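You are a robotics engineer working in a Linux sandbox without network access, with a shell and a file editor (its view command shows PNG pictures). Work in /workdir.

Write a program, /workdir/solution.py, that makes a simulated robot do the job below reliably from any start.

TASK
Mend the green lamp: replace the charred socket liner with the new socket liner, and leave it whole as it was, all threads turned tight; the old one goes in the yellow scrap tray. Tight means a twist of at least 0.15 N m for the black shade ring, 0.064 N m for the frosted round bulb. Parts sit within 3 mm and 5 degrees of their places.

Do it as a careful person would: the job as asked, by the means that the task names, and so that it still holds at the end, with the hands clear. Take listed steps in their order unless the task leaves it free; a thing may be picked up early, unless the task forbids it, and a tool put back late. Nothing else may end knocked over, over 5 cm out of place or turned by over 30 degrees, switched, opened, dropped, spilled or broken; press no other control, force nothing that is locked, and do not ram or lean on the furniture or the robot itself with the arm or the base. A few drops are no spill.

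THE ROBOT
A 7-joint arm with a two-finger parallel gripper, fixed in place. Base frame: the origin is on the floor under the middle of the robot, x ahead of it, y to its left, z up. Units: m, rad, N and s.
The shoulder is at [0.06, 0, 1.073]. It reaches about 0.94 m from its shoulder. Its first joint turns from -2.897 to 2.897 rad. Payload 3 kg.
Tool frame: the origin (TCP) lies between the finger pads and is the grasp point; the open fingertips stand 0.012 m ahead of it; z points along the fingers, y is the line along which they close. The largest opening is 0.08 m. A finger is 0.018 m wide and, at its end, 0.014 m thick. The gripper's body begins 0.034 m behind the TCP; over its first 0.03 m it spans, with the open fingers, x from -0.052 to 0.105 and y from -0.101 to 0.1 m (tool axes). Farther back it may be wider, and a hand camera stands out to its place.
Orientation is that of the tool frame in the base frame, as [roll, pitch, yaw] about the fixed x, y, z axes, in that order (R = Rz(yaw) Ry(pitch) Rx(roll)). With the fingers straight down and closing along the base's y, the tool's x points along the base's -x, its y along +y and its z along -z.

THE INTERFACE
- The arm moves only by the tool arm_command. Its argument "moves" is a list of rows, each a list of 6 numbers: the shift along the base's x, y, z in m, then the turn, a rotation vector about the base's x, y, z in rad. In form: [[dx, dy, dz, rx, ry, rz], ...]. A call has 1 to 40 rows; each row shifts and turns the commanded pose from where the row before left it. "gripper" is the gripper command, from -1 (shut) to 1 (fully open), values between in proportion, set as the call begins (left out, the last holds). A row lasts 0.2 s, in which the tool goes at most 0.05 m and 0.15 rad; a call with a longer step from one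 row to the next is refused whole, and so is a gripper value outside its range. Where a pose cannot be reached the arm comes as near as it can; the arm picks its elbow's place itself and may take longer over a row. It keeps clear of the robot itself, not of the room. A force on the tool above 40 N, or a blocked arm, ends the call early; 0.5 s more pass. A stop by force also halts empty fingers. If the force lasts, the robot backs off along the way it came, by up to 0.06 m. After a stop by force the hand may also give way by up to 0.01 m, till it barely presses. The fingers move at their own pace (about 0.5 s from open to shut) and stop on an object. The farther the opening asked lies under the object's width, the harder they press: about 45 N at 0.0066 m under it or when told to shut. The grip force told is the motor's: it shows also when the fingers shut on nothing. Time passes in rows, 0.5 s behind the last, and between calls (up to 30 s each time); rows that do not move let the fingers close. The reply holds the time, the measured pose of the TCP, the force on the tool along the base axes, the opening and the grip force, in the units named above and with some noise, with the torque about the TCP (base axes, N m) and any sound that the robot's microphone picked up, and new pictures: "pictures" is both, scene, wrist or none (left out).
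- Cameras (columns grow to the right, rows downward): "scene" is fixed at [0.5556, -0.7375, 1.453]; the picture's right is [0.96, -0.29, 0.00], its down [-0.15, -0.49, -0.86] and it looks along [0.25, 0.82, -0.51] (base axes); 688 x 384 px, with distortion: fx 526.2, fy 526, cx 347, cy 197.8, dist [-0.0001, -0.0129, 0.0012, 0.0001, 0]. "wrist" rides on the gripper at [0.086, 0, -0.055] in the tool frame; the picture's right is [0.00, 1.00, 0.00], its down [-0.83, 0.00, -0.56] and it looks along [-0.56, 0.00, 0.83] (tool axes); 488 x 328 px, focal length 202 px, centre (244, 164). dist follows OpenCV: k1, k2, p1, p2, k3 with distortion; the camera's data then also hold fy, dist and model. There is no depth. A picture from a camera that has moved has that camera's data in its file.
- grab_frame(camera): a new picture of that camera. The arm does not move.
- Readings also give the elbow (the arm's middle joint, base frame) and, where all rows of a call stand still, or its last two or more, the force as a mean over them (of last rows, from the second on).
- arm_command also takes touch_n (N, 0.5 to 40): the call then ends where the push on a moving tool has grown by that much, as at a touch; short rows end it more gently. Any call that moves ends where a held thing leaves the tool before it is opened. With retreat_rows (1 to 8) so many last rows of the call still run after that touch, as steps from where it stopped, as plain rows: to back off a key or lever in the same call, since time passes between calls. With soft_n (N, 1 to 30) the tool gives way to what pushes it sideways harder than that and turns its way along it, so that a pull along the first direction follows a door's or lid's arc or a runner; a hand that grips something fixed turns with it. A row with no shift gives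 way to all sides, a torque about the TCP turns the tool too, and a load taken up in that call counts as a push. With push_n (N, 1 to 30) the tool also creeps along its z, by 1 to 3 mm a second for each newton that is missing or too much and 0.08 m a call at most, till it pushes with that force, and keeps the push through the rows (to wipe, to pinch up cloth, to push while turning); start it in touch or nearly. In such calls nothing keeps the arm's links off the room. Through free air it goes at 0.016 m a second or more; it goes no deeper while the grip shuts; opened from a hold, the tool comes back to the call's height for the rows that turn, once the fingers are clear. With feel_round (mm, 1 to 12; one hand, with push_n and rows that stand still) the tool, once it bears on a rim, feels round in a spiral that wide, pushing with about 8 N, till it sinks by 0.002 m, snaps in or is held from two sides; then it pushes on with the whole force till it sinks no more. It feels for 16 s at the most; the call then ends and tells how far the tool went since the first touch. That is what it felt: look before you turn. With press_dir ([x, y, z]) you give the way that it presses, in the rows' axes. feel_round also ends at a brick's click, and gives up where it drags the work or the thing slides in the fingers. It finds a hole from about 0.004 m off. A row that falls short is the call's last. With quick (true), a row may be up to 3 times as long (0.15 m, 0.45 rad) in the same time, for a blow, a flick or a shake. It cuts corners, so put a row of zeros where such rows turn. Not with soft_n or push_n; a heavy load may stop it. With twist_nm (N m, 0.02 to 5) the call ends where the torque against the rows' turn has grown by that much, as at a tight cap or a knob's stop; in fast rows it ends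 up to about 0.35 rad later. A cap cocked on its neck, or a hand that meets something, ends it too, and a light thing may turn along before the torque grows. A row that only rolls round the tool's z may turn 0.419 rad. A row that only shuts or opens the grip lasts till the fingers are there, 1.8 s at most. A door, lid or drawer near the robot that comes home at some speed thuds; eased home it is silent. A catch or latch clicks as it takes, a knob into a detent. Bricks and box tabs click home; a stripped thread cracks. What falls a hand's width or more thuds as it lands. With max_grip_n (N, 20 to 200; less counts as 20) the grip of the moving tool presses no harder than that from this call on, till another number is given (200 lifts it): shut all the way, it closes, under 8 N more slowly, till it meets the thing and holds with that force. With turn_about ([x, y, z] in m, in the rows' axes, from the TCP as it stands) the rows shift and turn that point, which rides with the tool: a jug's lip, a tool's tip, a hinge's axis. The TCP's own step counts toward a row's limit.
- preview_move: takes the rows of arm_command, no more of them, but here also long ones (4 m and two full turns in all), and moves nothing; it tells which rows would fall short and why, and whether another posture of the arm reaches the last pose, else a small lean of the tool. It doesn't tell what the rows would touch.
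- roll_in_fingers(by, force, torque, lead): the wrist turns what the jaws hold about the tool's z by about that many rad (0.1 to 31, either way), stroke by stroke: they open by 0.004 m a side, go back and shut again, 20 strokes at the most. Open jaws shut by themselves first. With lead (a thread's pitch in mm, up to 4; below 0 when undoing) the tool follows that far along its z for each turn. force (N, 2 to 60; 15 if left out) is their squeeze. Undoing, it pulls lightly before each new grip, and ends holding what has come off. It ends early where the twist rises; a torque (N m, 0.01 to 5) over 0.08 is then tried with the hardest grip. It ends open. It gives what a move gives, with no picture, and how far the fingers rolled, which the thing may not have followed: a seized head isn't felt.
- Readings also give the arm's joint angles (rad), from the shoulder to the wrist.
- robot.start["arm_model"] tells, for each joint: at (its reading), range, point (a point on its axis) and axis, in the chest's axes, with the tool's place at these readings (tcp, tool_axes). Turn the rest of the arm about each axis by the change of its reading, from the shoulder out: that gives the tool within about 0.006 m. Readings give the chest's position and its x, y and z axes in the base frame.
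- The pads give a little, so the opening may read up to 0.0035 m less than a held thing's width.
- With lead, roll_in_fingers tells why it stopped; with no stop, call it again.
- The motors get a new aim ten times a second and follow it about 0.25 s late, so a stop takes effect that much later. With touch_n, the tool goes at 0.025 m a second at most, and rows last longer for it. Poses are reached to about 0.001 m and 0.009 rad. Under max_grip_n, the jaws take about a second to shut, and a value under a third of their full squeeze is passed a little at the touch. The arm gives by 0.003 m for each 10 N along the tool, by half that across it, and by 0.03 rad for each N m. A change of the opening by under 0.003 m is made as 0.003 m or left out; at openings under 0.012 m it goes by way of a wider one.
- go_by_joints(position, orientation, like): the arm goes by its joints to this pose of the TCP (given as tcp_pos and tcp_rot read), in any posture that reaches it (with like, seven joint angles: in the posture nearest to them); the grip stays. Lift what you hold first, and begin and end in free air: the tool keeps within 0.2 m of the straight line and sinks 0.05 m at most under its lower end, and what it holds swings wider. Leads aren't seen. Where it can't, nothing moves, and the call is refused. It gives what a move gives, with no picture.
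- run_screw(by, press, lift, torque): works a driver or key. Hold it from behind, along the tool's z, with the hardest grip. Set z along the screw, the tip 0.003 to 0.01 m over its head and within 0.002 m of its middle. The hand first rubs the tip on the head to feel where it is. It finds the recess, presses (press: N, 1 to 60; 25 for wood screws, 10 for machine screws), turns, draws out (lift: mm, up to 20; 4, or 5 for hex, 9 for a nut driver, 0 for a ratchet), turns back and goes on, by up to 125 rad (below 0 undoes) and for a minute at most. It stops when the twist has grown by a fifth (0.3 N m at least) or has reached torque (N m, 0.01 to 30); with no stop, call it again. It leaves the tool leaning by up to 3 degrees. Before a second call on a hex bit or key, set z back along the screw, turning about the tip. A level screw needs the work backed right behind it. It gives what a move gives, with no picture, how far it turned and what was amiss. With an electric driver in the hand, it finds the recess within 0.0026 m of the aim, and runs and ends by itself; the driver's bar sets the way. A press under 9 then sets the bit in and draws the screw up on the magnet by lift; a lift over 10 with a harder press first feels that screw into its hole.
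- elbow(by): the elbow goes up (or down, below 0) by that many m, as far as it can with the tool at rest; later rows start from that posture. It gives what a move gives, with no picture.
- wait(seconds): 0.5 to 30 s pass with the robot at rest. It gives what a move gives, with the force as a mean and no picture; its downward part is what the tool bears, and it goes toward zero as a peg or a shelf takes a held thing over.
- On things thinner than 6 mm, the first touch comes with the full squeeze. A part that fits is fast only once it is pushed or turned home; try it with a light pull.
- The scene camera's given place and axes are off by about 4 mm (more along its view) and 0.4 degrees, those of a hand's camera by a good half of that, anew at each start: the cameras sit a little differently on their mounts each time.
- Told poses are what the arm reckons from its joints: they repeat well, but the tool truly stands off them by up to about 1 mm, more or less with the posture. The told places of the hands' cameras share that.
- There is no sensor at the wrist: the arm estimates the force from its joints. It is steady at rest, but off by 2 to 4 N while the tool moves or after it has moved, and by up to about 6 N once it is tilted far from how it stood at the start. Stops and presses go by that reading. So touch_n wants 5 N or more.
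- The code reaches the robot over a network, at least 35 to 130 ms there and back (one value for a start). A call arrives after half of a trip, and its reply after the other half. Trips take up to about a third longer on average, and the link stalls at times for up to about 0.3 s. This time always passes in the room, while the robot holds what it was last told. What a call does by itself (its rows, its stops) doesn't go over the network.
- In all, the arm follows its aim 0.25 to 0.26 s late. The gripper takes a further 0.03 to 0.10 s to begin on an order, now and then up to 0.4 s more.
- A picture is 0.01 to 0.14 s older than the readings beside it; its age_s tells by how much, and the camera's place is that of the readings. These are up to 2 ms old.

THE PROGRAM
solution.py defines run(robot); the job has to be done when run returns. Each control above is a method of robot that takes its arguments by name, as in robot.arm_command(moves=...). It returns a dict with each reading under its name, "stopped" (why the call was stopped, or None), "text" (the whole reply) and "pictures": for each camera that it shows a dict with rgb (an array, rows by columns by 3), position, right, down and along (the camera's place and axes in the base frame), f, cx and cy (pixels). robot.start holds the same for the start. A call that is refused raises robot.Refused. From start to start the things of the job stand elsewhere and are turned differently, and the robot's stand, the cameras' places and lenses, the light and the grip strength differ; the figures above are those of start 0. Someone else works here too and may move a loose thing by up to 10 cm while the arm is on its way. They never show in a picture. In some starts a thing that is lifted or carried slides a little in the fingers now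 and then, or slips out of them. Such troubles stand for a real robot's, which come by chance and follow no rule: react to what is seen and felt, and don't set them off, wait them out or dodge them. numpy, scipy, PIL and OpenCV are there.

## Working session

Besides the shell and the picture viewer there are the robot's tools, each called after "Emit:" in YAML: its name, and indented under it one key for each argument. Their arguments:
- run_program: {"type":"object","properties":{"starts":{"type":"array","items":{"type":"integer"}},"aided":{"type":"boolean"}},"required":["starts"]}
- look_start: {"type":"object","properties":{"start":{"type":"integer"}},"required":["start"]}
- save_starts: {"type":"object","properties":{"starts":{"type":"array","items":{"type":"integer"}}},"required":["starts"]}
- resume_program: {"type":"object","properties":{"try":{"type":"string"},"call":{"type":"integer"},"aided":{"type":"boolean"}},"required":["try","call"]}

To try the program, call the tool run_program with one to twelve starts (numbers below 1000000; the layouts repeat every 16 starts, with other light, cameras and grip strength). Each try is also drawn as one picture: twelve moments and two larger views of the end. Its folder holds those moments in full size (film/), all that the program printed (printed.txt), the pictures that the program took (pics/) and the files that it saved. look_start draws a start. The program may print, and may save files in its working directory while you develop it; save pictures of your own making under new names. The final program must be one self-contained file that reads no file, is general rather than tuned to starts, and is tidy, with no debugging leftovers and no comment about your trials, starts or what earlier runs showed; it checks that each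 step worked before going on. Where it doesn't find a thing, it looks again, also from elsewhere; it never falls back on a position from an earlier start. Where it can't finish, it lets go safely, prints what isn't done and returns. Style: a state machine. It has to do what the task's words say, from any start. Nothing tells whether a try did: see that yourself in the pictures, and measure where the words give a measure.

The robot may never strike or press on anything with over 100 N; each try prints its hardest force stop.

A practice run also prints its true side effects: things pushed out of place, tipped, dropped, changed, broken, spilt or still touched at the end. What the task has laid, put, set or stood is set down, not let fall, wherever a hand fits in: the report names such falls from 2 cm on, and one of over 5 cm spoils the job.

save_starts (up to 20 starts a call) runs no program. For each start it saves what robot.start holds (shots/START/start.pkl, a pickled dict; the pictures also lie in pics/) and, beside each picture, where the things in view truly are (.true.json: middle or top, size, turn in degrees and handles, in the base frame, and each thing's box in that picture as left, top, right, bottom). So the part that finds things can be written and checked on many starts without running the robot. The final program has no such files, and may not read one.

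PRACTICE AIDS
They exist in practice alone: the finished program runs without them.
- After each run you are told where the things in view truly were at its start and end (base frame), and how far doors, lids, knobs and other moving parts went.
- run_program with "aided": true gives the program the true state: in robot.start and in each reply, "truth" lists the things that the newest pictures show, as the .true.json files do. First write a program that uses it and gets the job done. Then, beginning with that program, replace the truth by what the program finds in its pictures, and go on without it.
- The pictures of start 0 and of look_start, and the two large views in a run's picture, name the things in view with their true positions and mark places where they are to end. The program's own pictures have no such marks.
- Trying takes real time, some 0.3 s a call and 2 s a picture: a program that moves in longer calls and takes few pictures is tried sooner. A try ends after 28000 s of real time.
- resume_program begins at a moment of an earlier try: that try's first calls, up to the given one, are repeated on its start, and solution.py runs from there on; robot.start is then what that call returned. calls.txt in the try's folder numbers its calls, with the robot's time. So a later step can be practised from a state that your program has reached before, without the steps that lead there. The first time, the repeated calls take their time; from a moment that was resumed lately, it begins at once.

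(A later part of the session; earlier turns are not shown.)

```bash
cd /workdir && cat src/c_arm.py src/d_bench.py
```

```text
# ---------------------------------------------------------------- the arm

class Arm:
    """Moves the tool to absolute poses and keeps track of what has been commanded."""

    def __init__(self, robot):
        self.robot = robot
        model = robot.start["arm_model"]
        points = np.array(model["point"])
        self.shoulder = np.array(robot.start["chest position"]) + points[1] @ np.array(robot.start["chest axes"])
        self.stretch = np.linalg.norm(points[3] - points[1]) + np.linalg.norm(points[4] - points[3])
        to_tcp = np.array(model["tcp"]) - points[5]
        self.hand_length = to_tcp @ unit(model["axis"][6])
        self.wrist_offset = np.sqrt(to_tcp @ to_tcp - self.hand_length ** 2)
        self.heard = ""
        self.read(robot.start)
        self.aim = self.at.copy()

    def read(self, reply):
        self.reply = reply
        turn = Rotation.from_euler("xyz", reply["tcp_rot"]).as_matrix() @ FINGERS_DOWN
        yaw, pitch, roll = Rotation.from_matrix(turn).as_euler("ZYX")
        joints = reply["joint angles"]
        rough = self.bearing(reply["tcp_pos"]) - joints[6]
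        self.at = pose(reply["tcp_pos"], rough + wrap(yaw - rough), -pitch, roll)
        self.width = reply["gripper_width"]
        self.force = np.array(reply["ft_force"])
        self.stopped = reply.get("stopped") or ""
        self.heard += " ".join(line for line in reply["text"].split("\n") if line.startswith("heard"))

    def bearing(self, point):
        return np.arctan2(point[1] - self.shoulder[1], point[0] - self.shoulder[0])

    def slack(self, p):
        """How much the arm could still stretch at this pose; below 0 it is out of reach."""
        along = frame(p)[:, 2]
        flange = p[:3] - self.hand_length * along
        inward = self.shoulder - flange
        wrist = flange + self.wrist_offset * unit(inward - along * (inward @ along))
        return self.stretch - 0.003 - np.linalg.norm(wrist - self.shoulder)

    def within_reach(self, p):
        p = p.copy()
        p[:3] += min(1.1 * self.slack(p), 0) * heading(self.bearing(p))
        return p

    def usable_yaws(self, point, yaws):
        """Those of the headings that the last joint allows, counted within its range."""
        middle = self.bearing(point) + 0.75
        off = wrap(np.asarray(yaws) - middle)
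        return middle + off[np.abs(off) < 2.4]

    def move(self, *targets, step=0.035, turn=0.13, rest=1, **options):
        """Go through the poses on straight lines. Returns why the motion stopped early, or ''."""
        rows, ends, here = [], [], self.aim
        for target in targets:
            change = target - here
            spin_only = np.abs(change[[0, 1, 2, 4, 5]]).max() < 1e-9 and np.abs(here[4:]).max() < 1e-9
            limit = 0.4 if spin_only and turn >= 0.13 else turn
            count = max(np.linalg.norm(change[:3]) / step, np.abs(change[3:]).sum() / limit, 1)
            for share in np.linspace(0, 1, int(np.ceil(count)) + 1)[1:]:
                last = ends[-1] if ends else self.aim
                ends.append(here + share * change)
                spin = Rotation.from_matrix(frame(ends[-1]) @ frame(last).T).as_rotvec()
                rows.append([float(x) for x in np.round(np.r_[ends[-1][:3] - last[:3], spin], 7)])
            here = target
        rows += [[0.0] * 6] * rest
        ends += [here] * rest
        pictures = options.pop("pictures", None)
        for first in range(0, len(rows), 40):
            if pictures and first + 40 >= len(rows):
                options["pictures"] = pictures
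            start, end = self.aim, ends[min(first + 40, len(rows)) - 1]
            self.read(self.robot.arm_command(moves=rows[first:first + 40], **options))
            self.aim = end.copy()
            if self.stopped:
                self.aim = self.at.copy()
                if "row's line" in self.stopped and len(targets) == 1:
                    line = end - start
                    self.aim = start + line * ((self.at - start)[:3] @ line[:3]) / max(line[:3] @ line[:3], 1e-12)
                break
        return self.stopped

    def go(self, *targets, **options):
        """A move through free air, which must arrive."""
        for _ in range(3):
            if self.move(*targets, **options):
                raise Setback("a move was stopped: " + self.stopped)
            miss = self.at - targets[-1]
            if np.linalg.norm(miss[:3]) < 0.0015 and np.abs(miss[3:]).max() < 0.013:
                return
            self.aim = self.at.copy()
            targets = targets[-1:]
        if np.linalg.norm(miss[:3]) > 0.004:
            raise Setback("the arm does not reach its aim")

    def open(self, width, **options):
        self.move(self.aim, gripper=float(width / 0.04 - 1), **options)

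    def shut(self, force, **options):
        self.move(self.aim, gripper=-1.0, max_grip_n=force, **options)
        return self.width

    def lower(self, z, touch=7.0):
        """Go straight down until something bears the hand. Returns False if it got to z without that."""
        stop = None
        while self.move(at_height(self.aim, z), step=0.005, rest=0, touch_n=touch):
            if "force on the tool changed" not in self.stopped:
                raise Setback("lowering was stopped: " + self.stopped)
            if stop is not None and stop - self.at[2] < 0.001:
                return True
            stop = self.at[2]
        return False

    def roll(self, **options):
        self.read(self.robot.roll_in_fingers(**options))
        self.aim = self.at.copy()
        return self.stopped


def box_points(x, y, z, gap=0.008):
    """Points on the walls and the front face of a box in the tool frame."""
    axes = [np.linspace(a, b, int(np.ceil((b - a) / gap)) + 1) for a, b in (x, y, z)]
    grid = np.stack(np.meshgrid(*axes, indexing="ij"), -1).reshape(-1, 3)
    return grid[np.isin(grid[:, 0], x) | np.isin(grid[:, 1], y) | (grid[:, 2] == z[1])]


HAND_BODY = np.vstack([box_points((-0.032, 0.032), (-0.101, 0.101), (-0.09, -0.034), 0.014),
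                       box_points((0.032, 0.105), (-0.022, 0.022), (-0.08, -0.034), 0.014),
                       box_points((-0.052, -0.032), (-0.045, 0.045), (-0.08, -0.034), 0.014)])


@lru_cache
def hand_points(width):
    finger = np.vstack([box_points((-0.009, 0.009), (width / 2, width / 2 + 0.014), (-0.008, 0.012)),
                        box_points((-0.011, 0.011), (width / 2, width / 2 + 0.031), (-0.034, -0.016), 0.012)])
    return np.vstack([HAND_BODY, finger, finger * [1, -1, 1]])


# ---------------------------------------------------------------- what is where

class Thing:
    """`seat`: the height of its foot in the lamp. `grip`: the height of the fingers over its foot. `width`: what
    they then read. `opening` and `force`: how they come and squeeze. `tilt`: the most the hand may be tilted."""

    def __init__(self, name, shape, seat=None, grip=0.0, width=0.0, opening=0.0, force=200, tilt=0.0, outline=None):
        self.name, self.shape, self.outline, self.seat = name, shape, outline or shape, seat
        self.grip, self.width, self.opening, self.force, self.tilt = grip, width, opening, force, tilt
        self.place = None
        self.seated, self.lost = False, True
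        self.spin = 0.0


class Rectangle:
    """The smallest level rectangle round some points. Its second axis is the short one, away from the robot."""

    def __init__(self, points):
        middle, size, angle = cv2.minAreaRect(points[:, :2].astype(np.float32))
        self.middle = np.r_[middle, points[0, 2]]
        self.half = np.sort(size)[::-1] / 2
        across = heading(np.radians(angle + 90 * (size[0] > size[1])))
        across *= np.sign(across @ self.middle)
        self.axes = np.array([np.cross(across, UP), across])
        self.yaw = np.arctan2(across[1], across[0])

    def local(self, points):
        return (points - self.middle) @ self.axes.T

    def inside_by(self, points):
        return (self.half - np.abs(self.local(points))).min(axis=-1)

    def grid(self, step, beyond=0.0):
        along, across = (np.linspace(-x, x, int(2 * x / step) + 2) for x in self.half + beyond)
        return self.middle + np.stack(np.meshgrid(along, across), -1).reshape(-1, 2) @ self.axes


def rectangle_of(mask, grid):
    patch = largest_patch(mask)
    return None if patch is None else Rectangle(grid[patch[:, 0, 1], patch[:, 0, 0]])


def board_in(view, level):
    """The blue board as one picture shows it, if it lay at that level."""
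    grid = square_grid(view.position * FLAT + level * UP, 2.0, 0.008)
    board = rectangle_of(view.shows(view.blue(), grid), grid)
    return board if board and board.half.prod() > 0.01 else None


def dome_in(view):
    """The dome is the largest bright round patch over the board."""
    blue, brightness = view.blue(), view.soft.sum(axis=-1)
    board = cv2.fillConvexPoly(np.zeros_like(view.clear), cv2.convexHull(largest_patch(blue)), 1)
    pale = board & ~blue & ~view.yellow() & (brightness > np.median(brightness[blue]))
    _, radius, _, pixel = cv2.minMaxLoc(cv2.distanceTransform(pale.astype(np.uint8), cv2.DIST_L2, 5))
    best = None, 0.0
    for size in (0.048, 0.054, 0.06):
        guess = Place(view.position + view.ray(pixel) * view.f * size / max(radius, 1) - 0.022 * UP)
        found = fit(DOME, view, sweep(DOME, view, guess, 0.025, 0.012)[0], 0.02, 0.002)
        best = max(best, found, key=lambda x: x[1])
    return best[0] if best[1] > SURE else None


def calibrate(views, dome):
    """The camera's true mount and the dome's true place, from views of it with the hand turned in many ways."""
    mount, loose = np.zeros(6), np.array([0.002, 0.002, 0.004, 0.004, 0.004, 0.004])
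    for spread in (0.015, 0.004):
        rows, sides = [np.c_[np.zeros((6, 3)), np.diag(1 / loose)]], [-mount / loose]
        for view in views:
            view.remount(mount)
            place, support = fit(DOME, view, sweep(DOME, view, dome, spread, spread)[0], 0.02, 0.002)
            if support > SURE:
                middle = place.along(0.035)
                rows.append(np.c_[np.eye(3), -view.axes.T, -np.cross(view.axes, middle - view.position).T] / 0.0004)
                sides.append(middle / 0.0004)
        if len(rows) <= len(views):
            raise Setback("the dome does not show well from all sides")
        solution = np.linalg.lstsq(np.vstack(rows), np.concatenate(sides), rcond=None)[0]
        dome, mount = Place(solution[:3] - 0.035 * UP), mount + solution[3:]
    for view in views:
        view.remount(mount)
    return mount, dome


class Bench:
    """What the robot knows of the board and the things on it."""

    TILE = 0.06

    def __init__(self, dome, views):
        self.base = Thing("lamp", BASE, 0.0)
        self.dome = Thing("dome", DOME, 0.087, 0.087, 0.0228, 0.05, tilt=0.6)
        self.bulb = Thing("bulb", BULB, 0.072, 0.0533, 0.0435, 0.062, force=25)
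        self.shade = Thing("shade", SHADE, 0.054, 0.03, 0.049, 0.06, tilt=0.1)
        self.old = Thing("charred liner", LINER, 0.054, 0.022, 0.028, 0.036, force=20, tilt=0.6)
        self.new = Thing("new liner", LINER, 0.054, 0.022, 0.028, 0.04, force=20, tilt=0.6)
        self.tray = Thing("scrap tray", TRAY)
        self.block = Thing("bulb block", BLOCK, outline=HOLE)
        self.things = [self.base, self.dome, self.bulb, self.shade, self.old, self.tray, self.block, self.new]
        self.held, self.grip = None, None
        self.base.place = Place(dome.foot - self.dome.seat * UP)
        self.level = self.base.place.foot[2]
        for part in (self.base, self.dome, self.bulb, self.shade, self.old):
            part.place, part.seated, part.lost = self.seat(part), True, False
        grid = square_grid(self.base.place.foot, 0.6, 0.004)
        blue = np.any([view.shows(view.blue(), grid) for view in views], axis=0)
        self.board = rectangle_of(blue, grid)
        self.clutter = grid[~blue & (self.board.inside_by(grid) > 0.012)]

    def seat(self, part, over=0.0):
        return Place(self.base.place.along(part.seat + over))

    def marker(self):
        """The part by which the lamp is best seen."""
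        return next(part for part in (self.dome, self.shade, self.base) if part.seated)

    def scrapped(self):
        return apart(self.old.place.foot, self.tray.place.foot) < 0.035 and self.old.place.foot[2] < self.level + 0.024

    def bodies(self, *without):
        return [(thing.shape, thing.place) for thing in self.things if not thing.lost and thing not in without]

    def tray_side(self):
        return self.board.axes[0] * np.sign((self.tray.place.foot - self.base.place.foot) @ self.board.axes[0])

    def gaps(self, points, *without):
        """From the points to each thing."""
        return [shape.distance(place.local(points)).min() for shape, place in self.bodies(*without)]

    def wall_gaps(self, points):
        """From the points to the board, and to what stands behind it and beyond its end with the tray."""
        offsets = points - self.board.middle
        return [offsets[:, 2].min() + 0.006, self.board.half[1] + 0.03 - (offsets @ self.board.axes[1]).max(),
                self.board.half[0] + 0.025 - (offsets @ self.tray_side()).max()]

    def pick_up(self, part, grip, hand):
        self.held, self.grip = part, grip
        part.seated = False
        part.spin -= hand[3]

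    def release(self, hand):
        part, self.held = self.held, None
        part.place = Place(self.grip.carried_by(hand).foot)
        part.spin += hand[3]

    def settle(self, thing, place):
        """Note a thing's new place; a part of the lamp takes the whole lamp along."""
        thing.lost = False
        if not thing.seated:
            thing.place = place
            return
        shift = (place.foot - self.base.place.foot) * FLAT
        for part in self.things:
            if part.seated:
                part.place = Place(part.place.foot + shift)

    def in_sight(self, thing, place, view):
        """Those points of a thing at this place that nothing else hides, and their share."""
        points = place.foot + thing.outline.points @ place.axes
        shown = view.sees(view.project(points)[0])
        for shape, where in self.bodies(thing):
            shown &= ~shape.hides(where, points, view.position)
        return points[shown], shown.mean()

    def match(self, thing, view, guess, spread, rise=0.0, height=0.005):
        view.blockers = self.bodies(thing)
        return fit(thing.outline, view, sweep(thing.outline, view, guess, spread, rise)[0], height, 0.01)

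    def measure_grip(self, view, hand):
        """How the held part sits in the fingers: it may have slid down, or swung about the pads."""
        part, expected = self.held, self.grip.carried_by(hand)
        view.blockers, tries = [], []
        for angle in 0.06 * np.arange(-4, 5):
            swing = Rotation.from_rotvec(angle * frame(hand)[:, 1])
            guess = Place(hand[:3] + swing.apply(expected.foot - hand[:3]), swing.apply(expected.axis))
            place, score = sweep(part.shape, view, guess, 0.002, 0.02)
            tries.append((score - 0.5 * abs(angle), place))
        place, support = fit(part.shape, view, max(tries, key=lambda x: x[0])[1], 0.01, 0.01)
        if support > LIKELY:
            self.grip = place.seen_from(hand)
        part.place = self.grip.carried_by(hand)

    def follow(self, thing, view, exactly=False):
        """Correct a thing's place by a picture. False if it should show there and does not."""
        points, share = self.in_sight(thing, thing.place, view)
        if thing is self.tray:
            place = self.tray_in(view)
            if place is None:
                return share < 0.45 or view.shows(view.yellow(), points).mean() > 0.5
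        elif share < 0.45:
            return True
        else:
            place, support = self.match(thing, view, thing.place, 0.012, height=0.002 if thing.seated else 0.005)
            if support < LIKELY:
                return False
        if exactly or apart(place.foot, thing.place.foot) > 0.006:
            self.settle(thing, place)
        return True

    def height_in_lamp(self, part, view):
        """How far a part on the lamp's axis stands over its seat, or None if it does not show there."""
        place, support = self.match(part, view, self.seat(part, 0.004), 0.0, 0.012)
        if support < LIKELY or apart(place.foot, self.base.place.foot) > 0.004:
            return None
        over = place.foot[2] - self.level - part.seat
        part.place, part.lost = self.seat(part, over), False
        return over

    def tray_in(self, view):
        grid, yellow = square_grid(self.board.middle, 0.4, 0.0015), view.yellow()
        tray = rectangle_of(view.shows(yellow, grid + 0.002 * UP) & view.shows(yellow, grid + 0.021 * UP), grid)
        return Place(tray.middle) if tray and np.abs(tray.half - TRAY_HALF).max() < 0.004 else None

    def looks_like(self, thing, place, view):
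        """The charred liner is dark, all else is light, and only the board is blue and the tray yellow."""
        points, share = self.in_sight(thing, place, view)
        blue = view.blue()
        if share < 0.45 or not blue.any() or view.shows(blue | view.yellow(), points).mean() > 0.3:
            return False
        red = np.percentile(view.pick(view.rgb, view.project(points)[0])[:, 0], 80)
        return (red < 0.65 * np.median(view.soft[blue, 2])) == (thing is self.old)

    def scan(self, thing, view):
        """The best place for a thing in a whole picture, with its support."""
        if thing is self.tray:
            place = self.tray_in(view)
            return place, float(place is not None)
        view.blockers = self.bodies(*(part for part in self.things if part.seated and thing.seated))
        lift = thing.seat * UP if thing.seated else 0
        guesses = [Place(point + lift) for point in self.board.grid(self.TILE, 0.02)]
        hits = sorted((sweep(thing.outline, view, guess, 0.55 * self.TILE) for guess in guesses), key=lambda x: -x[1])
        fits = [fit(thing.outline, view, place, 0.005, 0.01) for place, _ in hits[:8]]
        fits = [(place, support) for place, support in fits if support > SURE and self.looks_like(thing, place, view)]
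        return max(fits, key=lambda x: x[1], default=(None, 0.0))

    def find(self, thing, views):
        """Look for a lost thing in these pictures: back on the lamp, or anywhere on the board."""
        if thing.seat and not thing.seated and any(self.height_in_lamp(thing, view) is not None for view in views):
            thing.seated = True
            return True
        place, support = max((self.scan(thing, view) for view in views), key=lambda x: x[1])
        if place:
            self.settle(thing, place)
        return bool(place)
```

```bash
cd /workdir && cat src/e_plan.py src/f_job.py
```

```text
# ---------------------------------------------------------------- where the hand goes

HOVER = 0.055


class Planner:
    """Chooses places and hand poses that are within reach and leave room to the things round about."""

    YAWS = np.linspace(-np.pi, np.pi, 48, endpoint=False)

    def __init__(self, arm, bench):
        self.arm, self.bench = arm, bench

    def option(self, part, pivot, point, yaw, tilt, roll, lean):
        """The cost and the pose that bring `pivot` (tool frame) to the point, leant outward if the reach needs it."""
        off = self.arm.bearing(point) - yaw
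        for angle in np.arange(0, lean + 0.01, 0.02):
            hand = pose(point, yaw, tilt + angle * np.cos(off), roll + angle * np.sin(off))
            hand[:3] -= frame(hand) @ pivot
            slack = min(self.arm.slack(hand), self.arm.slack(raised(hand, HOVER)))
            if slack > 0.001:
                points = carried(hand_points(part.opening), hand)
                points = np.vstack([points + dz * UP for dz in (0, 0.02, 0.04)])
                gaps = np.array(self.bench.gaps(points, part) + self.bench.wall_gaps(points))
                if gaps.min() < 0:
                    break
                crowding = (np.maximum(0.015 - gaps, 0) ** 2).sum() / 0.005 ** 2
                turning = abs(off) + abs(yaw - self.arm.aim[3])
                return crowding + 3 * angle + 20 * max(0.01 - slack, 0) + 0.05 * turning, hand
        return np.inf, None

    def releases(self, part, grip, target, lean):
        """Ways to stand the gripped part upright on the target."""
        x, y, z = FINGERS_DOWN @ grip.axis
        tilt, roll = (angle * (abs(angle) > 0.025) for angle in (np.arctan2(x, np.hypot(y, z)), np.arctan2(y, z)))
        yaws = self.arm.usable_yaws(target.foot, self.YAWS) if abs(roll) < 0.5 else []
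        options = [self.option(part, grip.foot, target.foot, yaw, tilt, roll, lean) for yaw in yaws]
        return [(cost, hand) for cost, hand in options if hand is not None]

    def release(self, part, target, lean):
        options = self.releases(part, self.bench.grip, target, lean)
        if not options:
            raise Setback(f"there is no way to set the {part.name} down")
        return min(options, key=lambda x: x[0] + 0.5 * abs(wrap(part.spin + x[1][3])))[1]

    def grip(self, part, target, lean, most_tilt):
        """The pose to grip a part in, such that it can be set on the target afterwards."""
        point, best = part.place.along(part.grip), (np.inf, None)
        yaws = self.arm.usable_yaws(point, self.YAWS)
        for tilt in sorted(np.arange(-most_tilt, most_tilt + 0.01, 0.1), key=abs):
            awkward = abs(tilt) + 0.3 * (tilt < -0.01)
            if awkward >= best[0]:
                continue
            options = [self.option(part, np.zeros(3), point, yaw, tilt, 0.0, 0.04) for yaw in yaws]
            grip = Place(part.place.foot).seen_from(pose(point, 0.0, tilt))
            releases = self.releases(part, grip, target, lean)
            for cost, hand in options:
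                for more, end in releases if hand is not None else ():
                    total = awkward + cost + more + 0.5 * abs(wrap(part.spin + end[3] - hand[3]))
                    best = min(best, (total, hand), key=lambda x: x[0])
        if best[1] is None:
            raise Setback(f"there is no way to grip the {part.name}")
        return best[1]

    def spots(self, part, footing):
        """Bare places for a part on the side of the lamp away from the tray, with their costs."""
        bench, board, radius = self.bench, self.bench.board, part.shape.radius
        spots = board.grid(0.01)
        spots = spots[((spots - bench.base.place.foot) @ bench.tray_side() < -radius)
                      & (board.inside_by(spots) > footing) & (board.local(spots)[:, 1] < board.half[1] - 0.085)]
        tilt = np.arccos(-bench.grip.axis[2].clip(-1, 1)) if bench.held is part else 0.8 * part.tilt
        upright, tilted = (np.array([self.arm.slack(pose(spot + part.grip * UP, self.arm.bearing(spot), angle))
                                     for spot in spots]) for angle in (0.0, tilt))
        to_lamp = apart(spots, bench.base.place.foot) - radius - SHADE.radius
        to_liner = apart(spots, bench.new.place.foot) - radius - LINER.radius
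        costs = pinch(to_lamp, 0.025) + pinch(to_liner, 0.045) + 2 * to_lamp + 10 * np.maximum(0.01 - upright, 0)
        usable = (tilted > 0.005) & (apart(spots[:, None], bench.clutter).min(axis=1, initial=1) > radius + 0.004)
        return spots[usable], costs[usable]

    def parking(self, part):
        """Where to park the dome or the shade; the dome's place leaves room for the shade."""
        dome, shade = self.bench.dome, self.bench.shade
        domes, dome_costs = self.spots(dome, 0.06) if part is dome else (dome.place.foot[None], np.zeros(1))
        shades, shade_costs = self.spots(shade, 0.028)
        between = apart(domes[:, None], shades) - DOME.radius - SHADE.radius
        costs = dome_costs[:, None] + shade_costs + pinch(between, 0.025)
        if not np.isfinite(costs).any():
            raise Setback(f"there is no room to park the {part.name}")
        for_dome, for_shade = np.unravel_index(np.argmin(costs), costs.shape)
        return Place(domes[for_dome] if part is dome else shades[for_shade])

    def way(self, target, opening):
        """Up, across and down to the target, no higher than the things in between ask."""
        start, bench = self.arm.aim, self.bench
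        load = hand_points(opening)
        if bench.held:
            load = np.vstack([load, bench.grip.foot + bench.held.shape.points @ bench.grip.axes])
        count = int(apart(start, target) / 0.01 + abs(start[3] - target[3]) / 0.15) + 2
        for z in max(start[2], target[2]) + np.arange(0, 0.2, 0.01):
            across = np.linspace(at_height(start, z), at_height(target, z), count)
            if all(min(bench.gaps(carried(load, hand), bench.held)) > 0.018 for hand in across):
                break
        corners = [hand for hand, end in ((across[0], start), (across[-1], target)) if hand[2] > end[2] + 0.002]
        return [self.arm.within_reach(hand) for hand in corners] + [target]


def pinch(gap, wanted):
    """The cost of a gap that is narrower than wanted."""
    return np.where(gap > 0.008, (np.maximum(wanted - gap, 0) / 0.01) ** 2, np.inf)


# ---------------------------------------------------------------- the job

class State(Enum):
    SURVEY = "find the lamp and the things round it"
    DOME_OFF = "take the dome off"
    BULB_OUT = "unscrew the bulb"
    SHADE_OFF = "pull the shell off, with shade and ring"
    OLD_LINER_OUT = "put the charred liner in the scrap tray"
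    NEW_LINER_IN = "fit the new liner"
    SHADE_ON = "put the shell back, with shade and ring"
    RING_TIGHT = "press the shell home and tighten the ring"
    BULB_IN = "screw the bulb in tight"
    DOME_ON = "put the dome back"
    CHECK = "check the lamp and the tray"


class Job:
    """The states' actions, and the motions that they share."""

    THREAD_PITCH = 2.8
    RING_TORQUE, BULB_TORQUE = 0.3, 0.11

    def __init__(self, robot):
        self.robot, self.arm = robot, Arm(robot)
        self.start = self.arm.at.copy()
        self.mount = np.zeros(6)
        self.bench = self.planner = self.taken_from = None

    # ---- looking

    def look(self):
        arm, bench = self.arm, self.bench
        view = View(self.robot.grab_frame(camera="wrist")["pictures"]["wrist"], self.mount)
        if bench and bench.held:
            if arm.width < bench.held.width / 2:
                raise Setback(f"the {bench.held.name} has slipped out of the fingers")
            bench.measure_grip(view, arm.at)
        for side in (1, -1):
            view.cover(carried((FINGER_OUTLINE + [0, arm.width / 2, 0]) * [1, side, 1], arm.at))
        return view

    def lookout(self, board, along=0.0, back=0.19, turn=0.0):
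        point = board.middle + along * board.axes[0] - back * board.axes[1] + 0.29 * UP
        return self.arm.within_reach(pose(point, board.yaw + turn))

    def search(self, thing, view):
        """Find a thing that is not where it was: in this picture, or else from all round the board."""
        bench = self.bench
        thing.lost = True
        stands = [self.lookout(bench.board, along, back, turn) for back, turn in ((0.14, 0.0), (0.04, 1.5), (0.04, -1.5))
                  for along in (-0.18, 0.0, 0.18)]
        while not bench.find(thing, [view]):
            if not stands:
                raise Setback(f"the {thing.name} is nowhere to be seen")
            stands.sort(key=lambda hand: apart(hand, self.arm.at) + 0.1 * abs(hand[3] - self.arm.at[3]))
            self.travel(stands.pop(0))
            view = self.look()

    def review(self, main):
        """Measure one thing anew, and make sure that the loose parts in sight have stayed where they were."""
        bench, view = self.bench, self.look()
        main = bench.marker() if main and main.seated else main
        loose = [part for part in (bench.dome, bench.bulb, bench.shade, bench.new)
                 if not part.seated and part not in (main, bench.held)]
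        gone = [thing for thing in [main] + loose if thing and not bench.follow(thing, view, thing is main)]
        for thing in gone:
            self.search(thing, view)
        return view

    def find_lost(self):
        for thing in self.bench.things if self.bench else ():
            if thing.lost:
                self.search(thing, self.look())

    # ---- handling

    def travel(self, target, opening=None):
        options = {} if opening is None else {"gripper": opening / 0.04 - 1}
        self.arm.go(*self.planner.way(target, max(opening or 0, self.arm.width)), step=0.028, **options)

    def hover(self, plan, thing, opening=None):
        """Go over the planned pose, look at the thing there and plan again, until plan and picture agree."""
        hand = plan()
        for _ in range(4):
            self.travel(raised(hand, HOVER), opening)
            view = self.review(thing)
            if thing is self.bench.bulb and thing.seated:
                self.bench.height_in_lamp(thing, view)
            hand = plan()
            change = np.abs(raised(hand, HOVER) - self.arm.aim)
            if change[:3].max() < 0.006 and change[3:].max() < 0.15:
                self.arm.go(raised(hand, HOVER))
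                return hand
        raise Setback("things keep moving")

    def reach_for(self, part, target, lean, most_tilt):
        """Bring the open fingers round a part; in the shade they feel for its floor."""
        arm = self.arm
        hand = self.hover(lambda: self.planner.grip(part, target(), lean, most_tilt), part, part.opening)
        if part is self.bench.shade:
            if not arm.lower(hand[2] - 0.007) or abs(arm.at[2] - hand[2]) > 0.005:
                raise Setback("the floor of the shade is not where it should be")
            arm.go(at_height(hand, arm.at[2] + 0.001))
        elif arm.lower(hand[2]):
            raise Setback(f"the fingers met something on their way to the {part.name}")
        return hand

    def take(self, part, target, lean=0.0):
        """Grip a part in a way that suits its target, free it from the lamp and lift it."""
        arm, bench = self.arm, self.bench
        if bench.held is part:
            return
        hand = self.reach_for(part, target, lean, part.tilt)
        if part is bench.bulb and part.seated:
            if "come off" not in arm.roll(by=-22, force=part.force, lead=-self.THREAD_PITCH):
                raise Setback("the bulb has not come off its thread")
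        else:
            arm.shut(part.force)
        if abs(arm.width - part.width) > 0.004:
            raise Setback(f"the fingers have not closed on the {part.name}")
        if part is bench.shade and part.seated:
            self.rock_loose()
        bench.pick_up(part, part.place.seen_from(hand), arm.at)
        self.taken_from = arm.at.copy()
        arm.go(raised(arm.aim, HOVER), step=0.015)
        self.review(None)

    def gives(self, pull):
        """Whether the gripped part follows a light pull; the arm's own give keeps the force small."""
        home = self.arm.at.copy()
        self.arm.move(at_height(self.arm.aim, home[2] + pull))
        return self.arm.at[2] - home[2] > 0.5 * pull

    def rock_loose(self):
        """The shell's push fit may hold more than the lamp weighs, so it is rocked under a light pull."""
        pulled = raised(self.arm.aim, 0.0013)
        for angle in (0.02, 0.03, 0.04, 0.05, 0.06):
            rock = pose(np.zeros(3), 0.0, 0.0, angle)
            self.arm.move(pulled, pulled + rock, pulled - rock, pulled, turn=0.03)
            if self.gives(0.003):
                return
        self.arm.move(raised(pulled, -0.0013))
        raise Setback("the shell does not come loose")

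    def set_down(self, part, target, onto, lean=0.0):
        """Lower the held part until its target bears it."""
        hand = self.hover(lambda: self.planner.release(part, target(), lean), onto)
        rest = hand[2] + part.shape.radius * np.sin(self.bench.grip.carried_by(hand).lean)
        if not self.arm.lower(rest - 0.007) or abs(self.arm.at[2] - rest) > 0.004:
            raise Setback(f"the {part.name} does not come to rest where it should")
        self.bench.release(self.arm.at)

    def withdraw(self, part):
        self.arm.open(part.opening)
        self.arm.go(raised(self.arm.aim, HOVER), step=0.02)

    def carry(self, part, target, onto=None, lean=0.0):
        """Move a part to its target, let go and see where it stands."""
        self.take(part, target, lean)
        self.set_down(part, target, onto, lean)
        self.withdraw(part)
        return self.review(part)

    def put_on_lamp(self, part, offset, height):
        """Fit a part, unless it is in place; it must sit within that offset from the axis and height over its seat."""
        bench = self.bench

        def in_place():
            miss = part.place.foot - bench.seat(part).foot
            return bench.held is not part and apart(miss, UP) < offset and abs(miss[2]) < height

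        if not in_place():
            self.carry(part, lambda: bench.seat(part), bench.base)
        if not in_place():
            raise Setback(f"the {part.name} does not sit right on the lamp")
        part.seated = True
        part.place = bench.seat(part)

    def twist(self, part, torque, turn):
        """Turn a part the tightening way until it holds against that torque."""
        self.arm.shut(part.force)
        why = self.arm.move(pose(self.arm.aim, self.arm.aim[3] - 0.5), turn=turn, twist_nm=torque, rest=0)
        self.withdraw(part)
        if "torque grew" not in why:
            raise Setback("the thread is not tight yet")

    # ---- states

    def survey(self):
        """Find the dome, calibrate the wrist camera on it, then find the rest."""
        arm = self.arm
        self.bench = None
        overview, dome = self.find_dome()
        over, bearing = dome.along(DOME.height + 0.045), arm.bearing(dome.foot)
        arm.go(arm.within_reach(at_height(pose(over, bearing), arm.aim[2])), gripper=1.0)
        views = []
        for turn, tilt in ((-1.5, 0.0), (3.0, 0.0), (1.5, 0.0), (0.0, 0.0), (0.0, 0.5)):
            arm.go(arm.within_reach(pose(over, bearing + turn, tilt)))
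            views.append(self.look())
        self.mount, dome = calibrate(views, dome)
        overview.remount(self.mount)
        views.append(overview)
        self.bench = Bench(dome, views)
        self.planner = Planner(arm, self.bench)
        for thing in self.bench.things:
            if thing.lost:
                self.bench.find(thing, views)

    def find_dome(self):
        """Go to where the scene camera shows the board, or else look round for it, and find the dome on it."""
        arm = self.arm
        level = self.start[2] - 0.3
        board = board_in(View(self.robot.grab_frame(camera="scene")["pictures"]["scene"]), level)
        stands = [self.lookout(board)] if board else []
        stands += [at_height(pose(arm.shoulder + 0.45 * heading(angle), angle), self.start[2])
                   for angle in (0.0, 0.7, 1.4, 0.0, -0.7, -1.4)]
        arm.go(at_height(arm.aim, self.start[2]))
        for stand in stands:
            arm.go(stand)
            board = board_in(self.look(), level)
            for along in (0.0, -0.12, 0.12) if board else ():
                arm.go(self.lookout(board, along))
                view = self.look()
                dome = dome_in(view)
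                if dome:
                    return view, dome
        raise Setback("the lamp is nowhere to be seen")

    def dome_off(self):
        self.carry(self.bench.dome, lambda: self.planner.parking(self.bench.dome))

    def bulb_out(self):
        bench = self.bench
        self.carry(bench.bulb, lambda: Place(bench.block.place.foot * FLAT + bench.level * UP), bench.block, 0.04)
        if apart(bench.bulb.place.foot, bench.block.place.foot) > 0.007:
            raise Setback("the bulb does not stand in its block")

    def shade_off(self):
        self.carry(self.bench.shade, lambda: self.planner.parking(self.bench.shade))

    def old_liner_out(self):
        bench = self.bench
        if bench.held or not bench.scrapped():
            self.carry(bench.old, lambda: Place(bench.tray.place.along(0.004)), bench.tray, 0.3)
        if not bench.scrapped():
            raise Setback("the charred liner is not in the tray")

    def new_liner_in(self):
        self.put_on_lamp(self.bench.new, 0.004, 0.004)

    def shade_on(self):
        self.put_on_lamp(self.bench.shade, 0.004, 0.004)

    def ring_tight(self):
        arm, shade = self.arm, self.bench.shade
        hand = self.reach_for(shade, lambda: shade.place, 0.0, 0.0)
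        arm.shut(shade.force)
        arm.heard = ""
        for depth in (0.008, 0.011):
            if "snap" not in arm.heard:
                arm.move(at_height(arm.aim, arm.at[2] - depth), step=0.002)
        arm.move(at_height(arm.aim, arm.at[2]))
        if "snap" not in arm.heard and self.gives(0.002):
            raise Setback("the shell has not snapped home")
        arm.open(shade.opening)
        arm.go(at_height(hand, arm.at[2] + 0.0015))
        self.twist(shade, self.RING_TORQUE, 0.06)
        self.review(shade)

    def bulb_in(self):
        arm, bench, bulb = self.arm, self.bench, self.bench.bulb

        def thread_start():
            return bench.seat(bulb, 0.007)

        self.take(bulb, thread_start)
        self.set_down(bulb, thread_start, bench.base)
        bulb.seated = True
        if np.abs(arm.aim[4:]).max() > 0.02:
            arm.open(bulb.width + 0.005)
            arm.go(pose(thread_start().along(bulb.grip), arm.aim[3]))
        if not any("twist" in arm.roll(by=18, force=15, torque=0.08, lead=self.THREAD_PITCH) for _ in range(2)):
            raise Setback("the bulb does not get tight")
        arm.go(pose(bench.base.place.foot * FLAT + arm.at[2] * UP, arm.bearing(arm.at) + 0.8))
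        self.twist(bulb, self.BULB_TORQUE, 0.03)
        over = bench.height_in_lamp(bulb, self.review(bulb))
        if over is None or over > 0.003:
            raise Setback("the bulb is not fully home")

    def dome_on(self):
        self.put_on_lamp(self.bench.dome, 0.002, 0.003)

    def check(self):
        """A last look, from well clear of everything. Returns the states that have to be gone through again."""
        bench = self.bench
        self.travel(self.lookout(bench.board, 0.1 * bench.tray_side() @ bench.board.axes[0], 0.14))
        view = self.review(bench.base)
        for thing in (bench.tray, bench.old):
            if not bench.follow(thing, view):
                self.search(thing, view)
        return [] if bench.scrapped() else [State.OLD_LINER_OUT, State.CHECK]

    # ---- troubles

    def recover(self):
        """Note what has been lost, let go of what is not free, and lift the hand."""
        arm, bench = self.arm, self.bench
        arm.read(self.robot.wait(seconds=1.0))
        arm.aim = arm.at.copy()
        if bench is None:
            return
        if bench.held and arm.width < bench.held.width / 2:
            bench.held.lost = True
            bench.release(arm.at)
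        if not bench.held:
            arm.open(min(arm.width + 0.012, 0.08))
        if arm.at[2] < bench.level + 0.24:
            arm.move(arm.within_reach(raised(arm.aim, HOVER)), step=0.015)

    def give_up(self):
        """Set what is still held back where it came from, and draw the hand away."""
        arm, bench = self.arm, self.bench
        if bench and bench.held:
            self.travel(raised(self.taken_from, HOVER))
            arm.lower(self.taken_from[2] - 0.02)
            self.withdraw(bench.held)
            bench.release(self.taken_from)
        arm.move(arm.within_reach(at_height(arm.aim, self.start[2])), step=0.02)


def run(robot):
    job = Job(robot)
    actions = {State.SURVEY: job.survey, State.DOME_OFF: job.dome_off, State.BULB_OUT: job.bulb_out,
               State.SHADE_OFF: job.shade_off, State.OLD_LINER_OUT: job.old_liner_out,
               State.NEW_LINER_IN: job.new_liner_in, State.SHADE_ON: job.shade_on, State.RING_TIGHT: job.ring_tight,
               State.BULB_IN: job.bulb_in, State.DOME_ON: job.dome_on, State.CHECK: job.check}
    pending, tries = list(State), Counter()
    while pending and tries[pending[0]] < 6:
        state = pending[0]
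        tries[state] += 1
        try:
            job.find_lost()
            pending[:1] = actions[state]() or []
        except (Setback, robot.Refused) as trouble:
            print(f"Trying to {state.value}: {trouble}")
            with suppress(Setback, robot.Refused):
                job.recover()
    if not pending:
        print("The lamp is mended, and the charred liner is in the scrap tray.")
        return
    with suppress(Setback, robot.Refused):
        job.give_up()
    print("Not done: " + "; ".join(state.value for state in pending))
```

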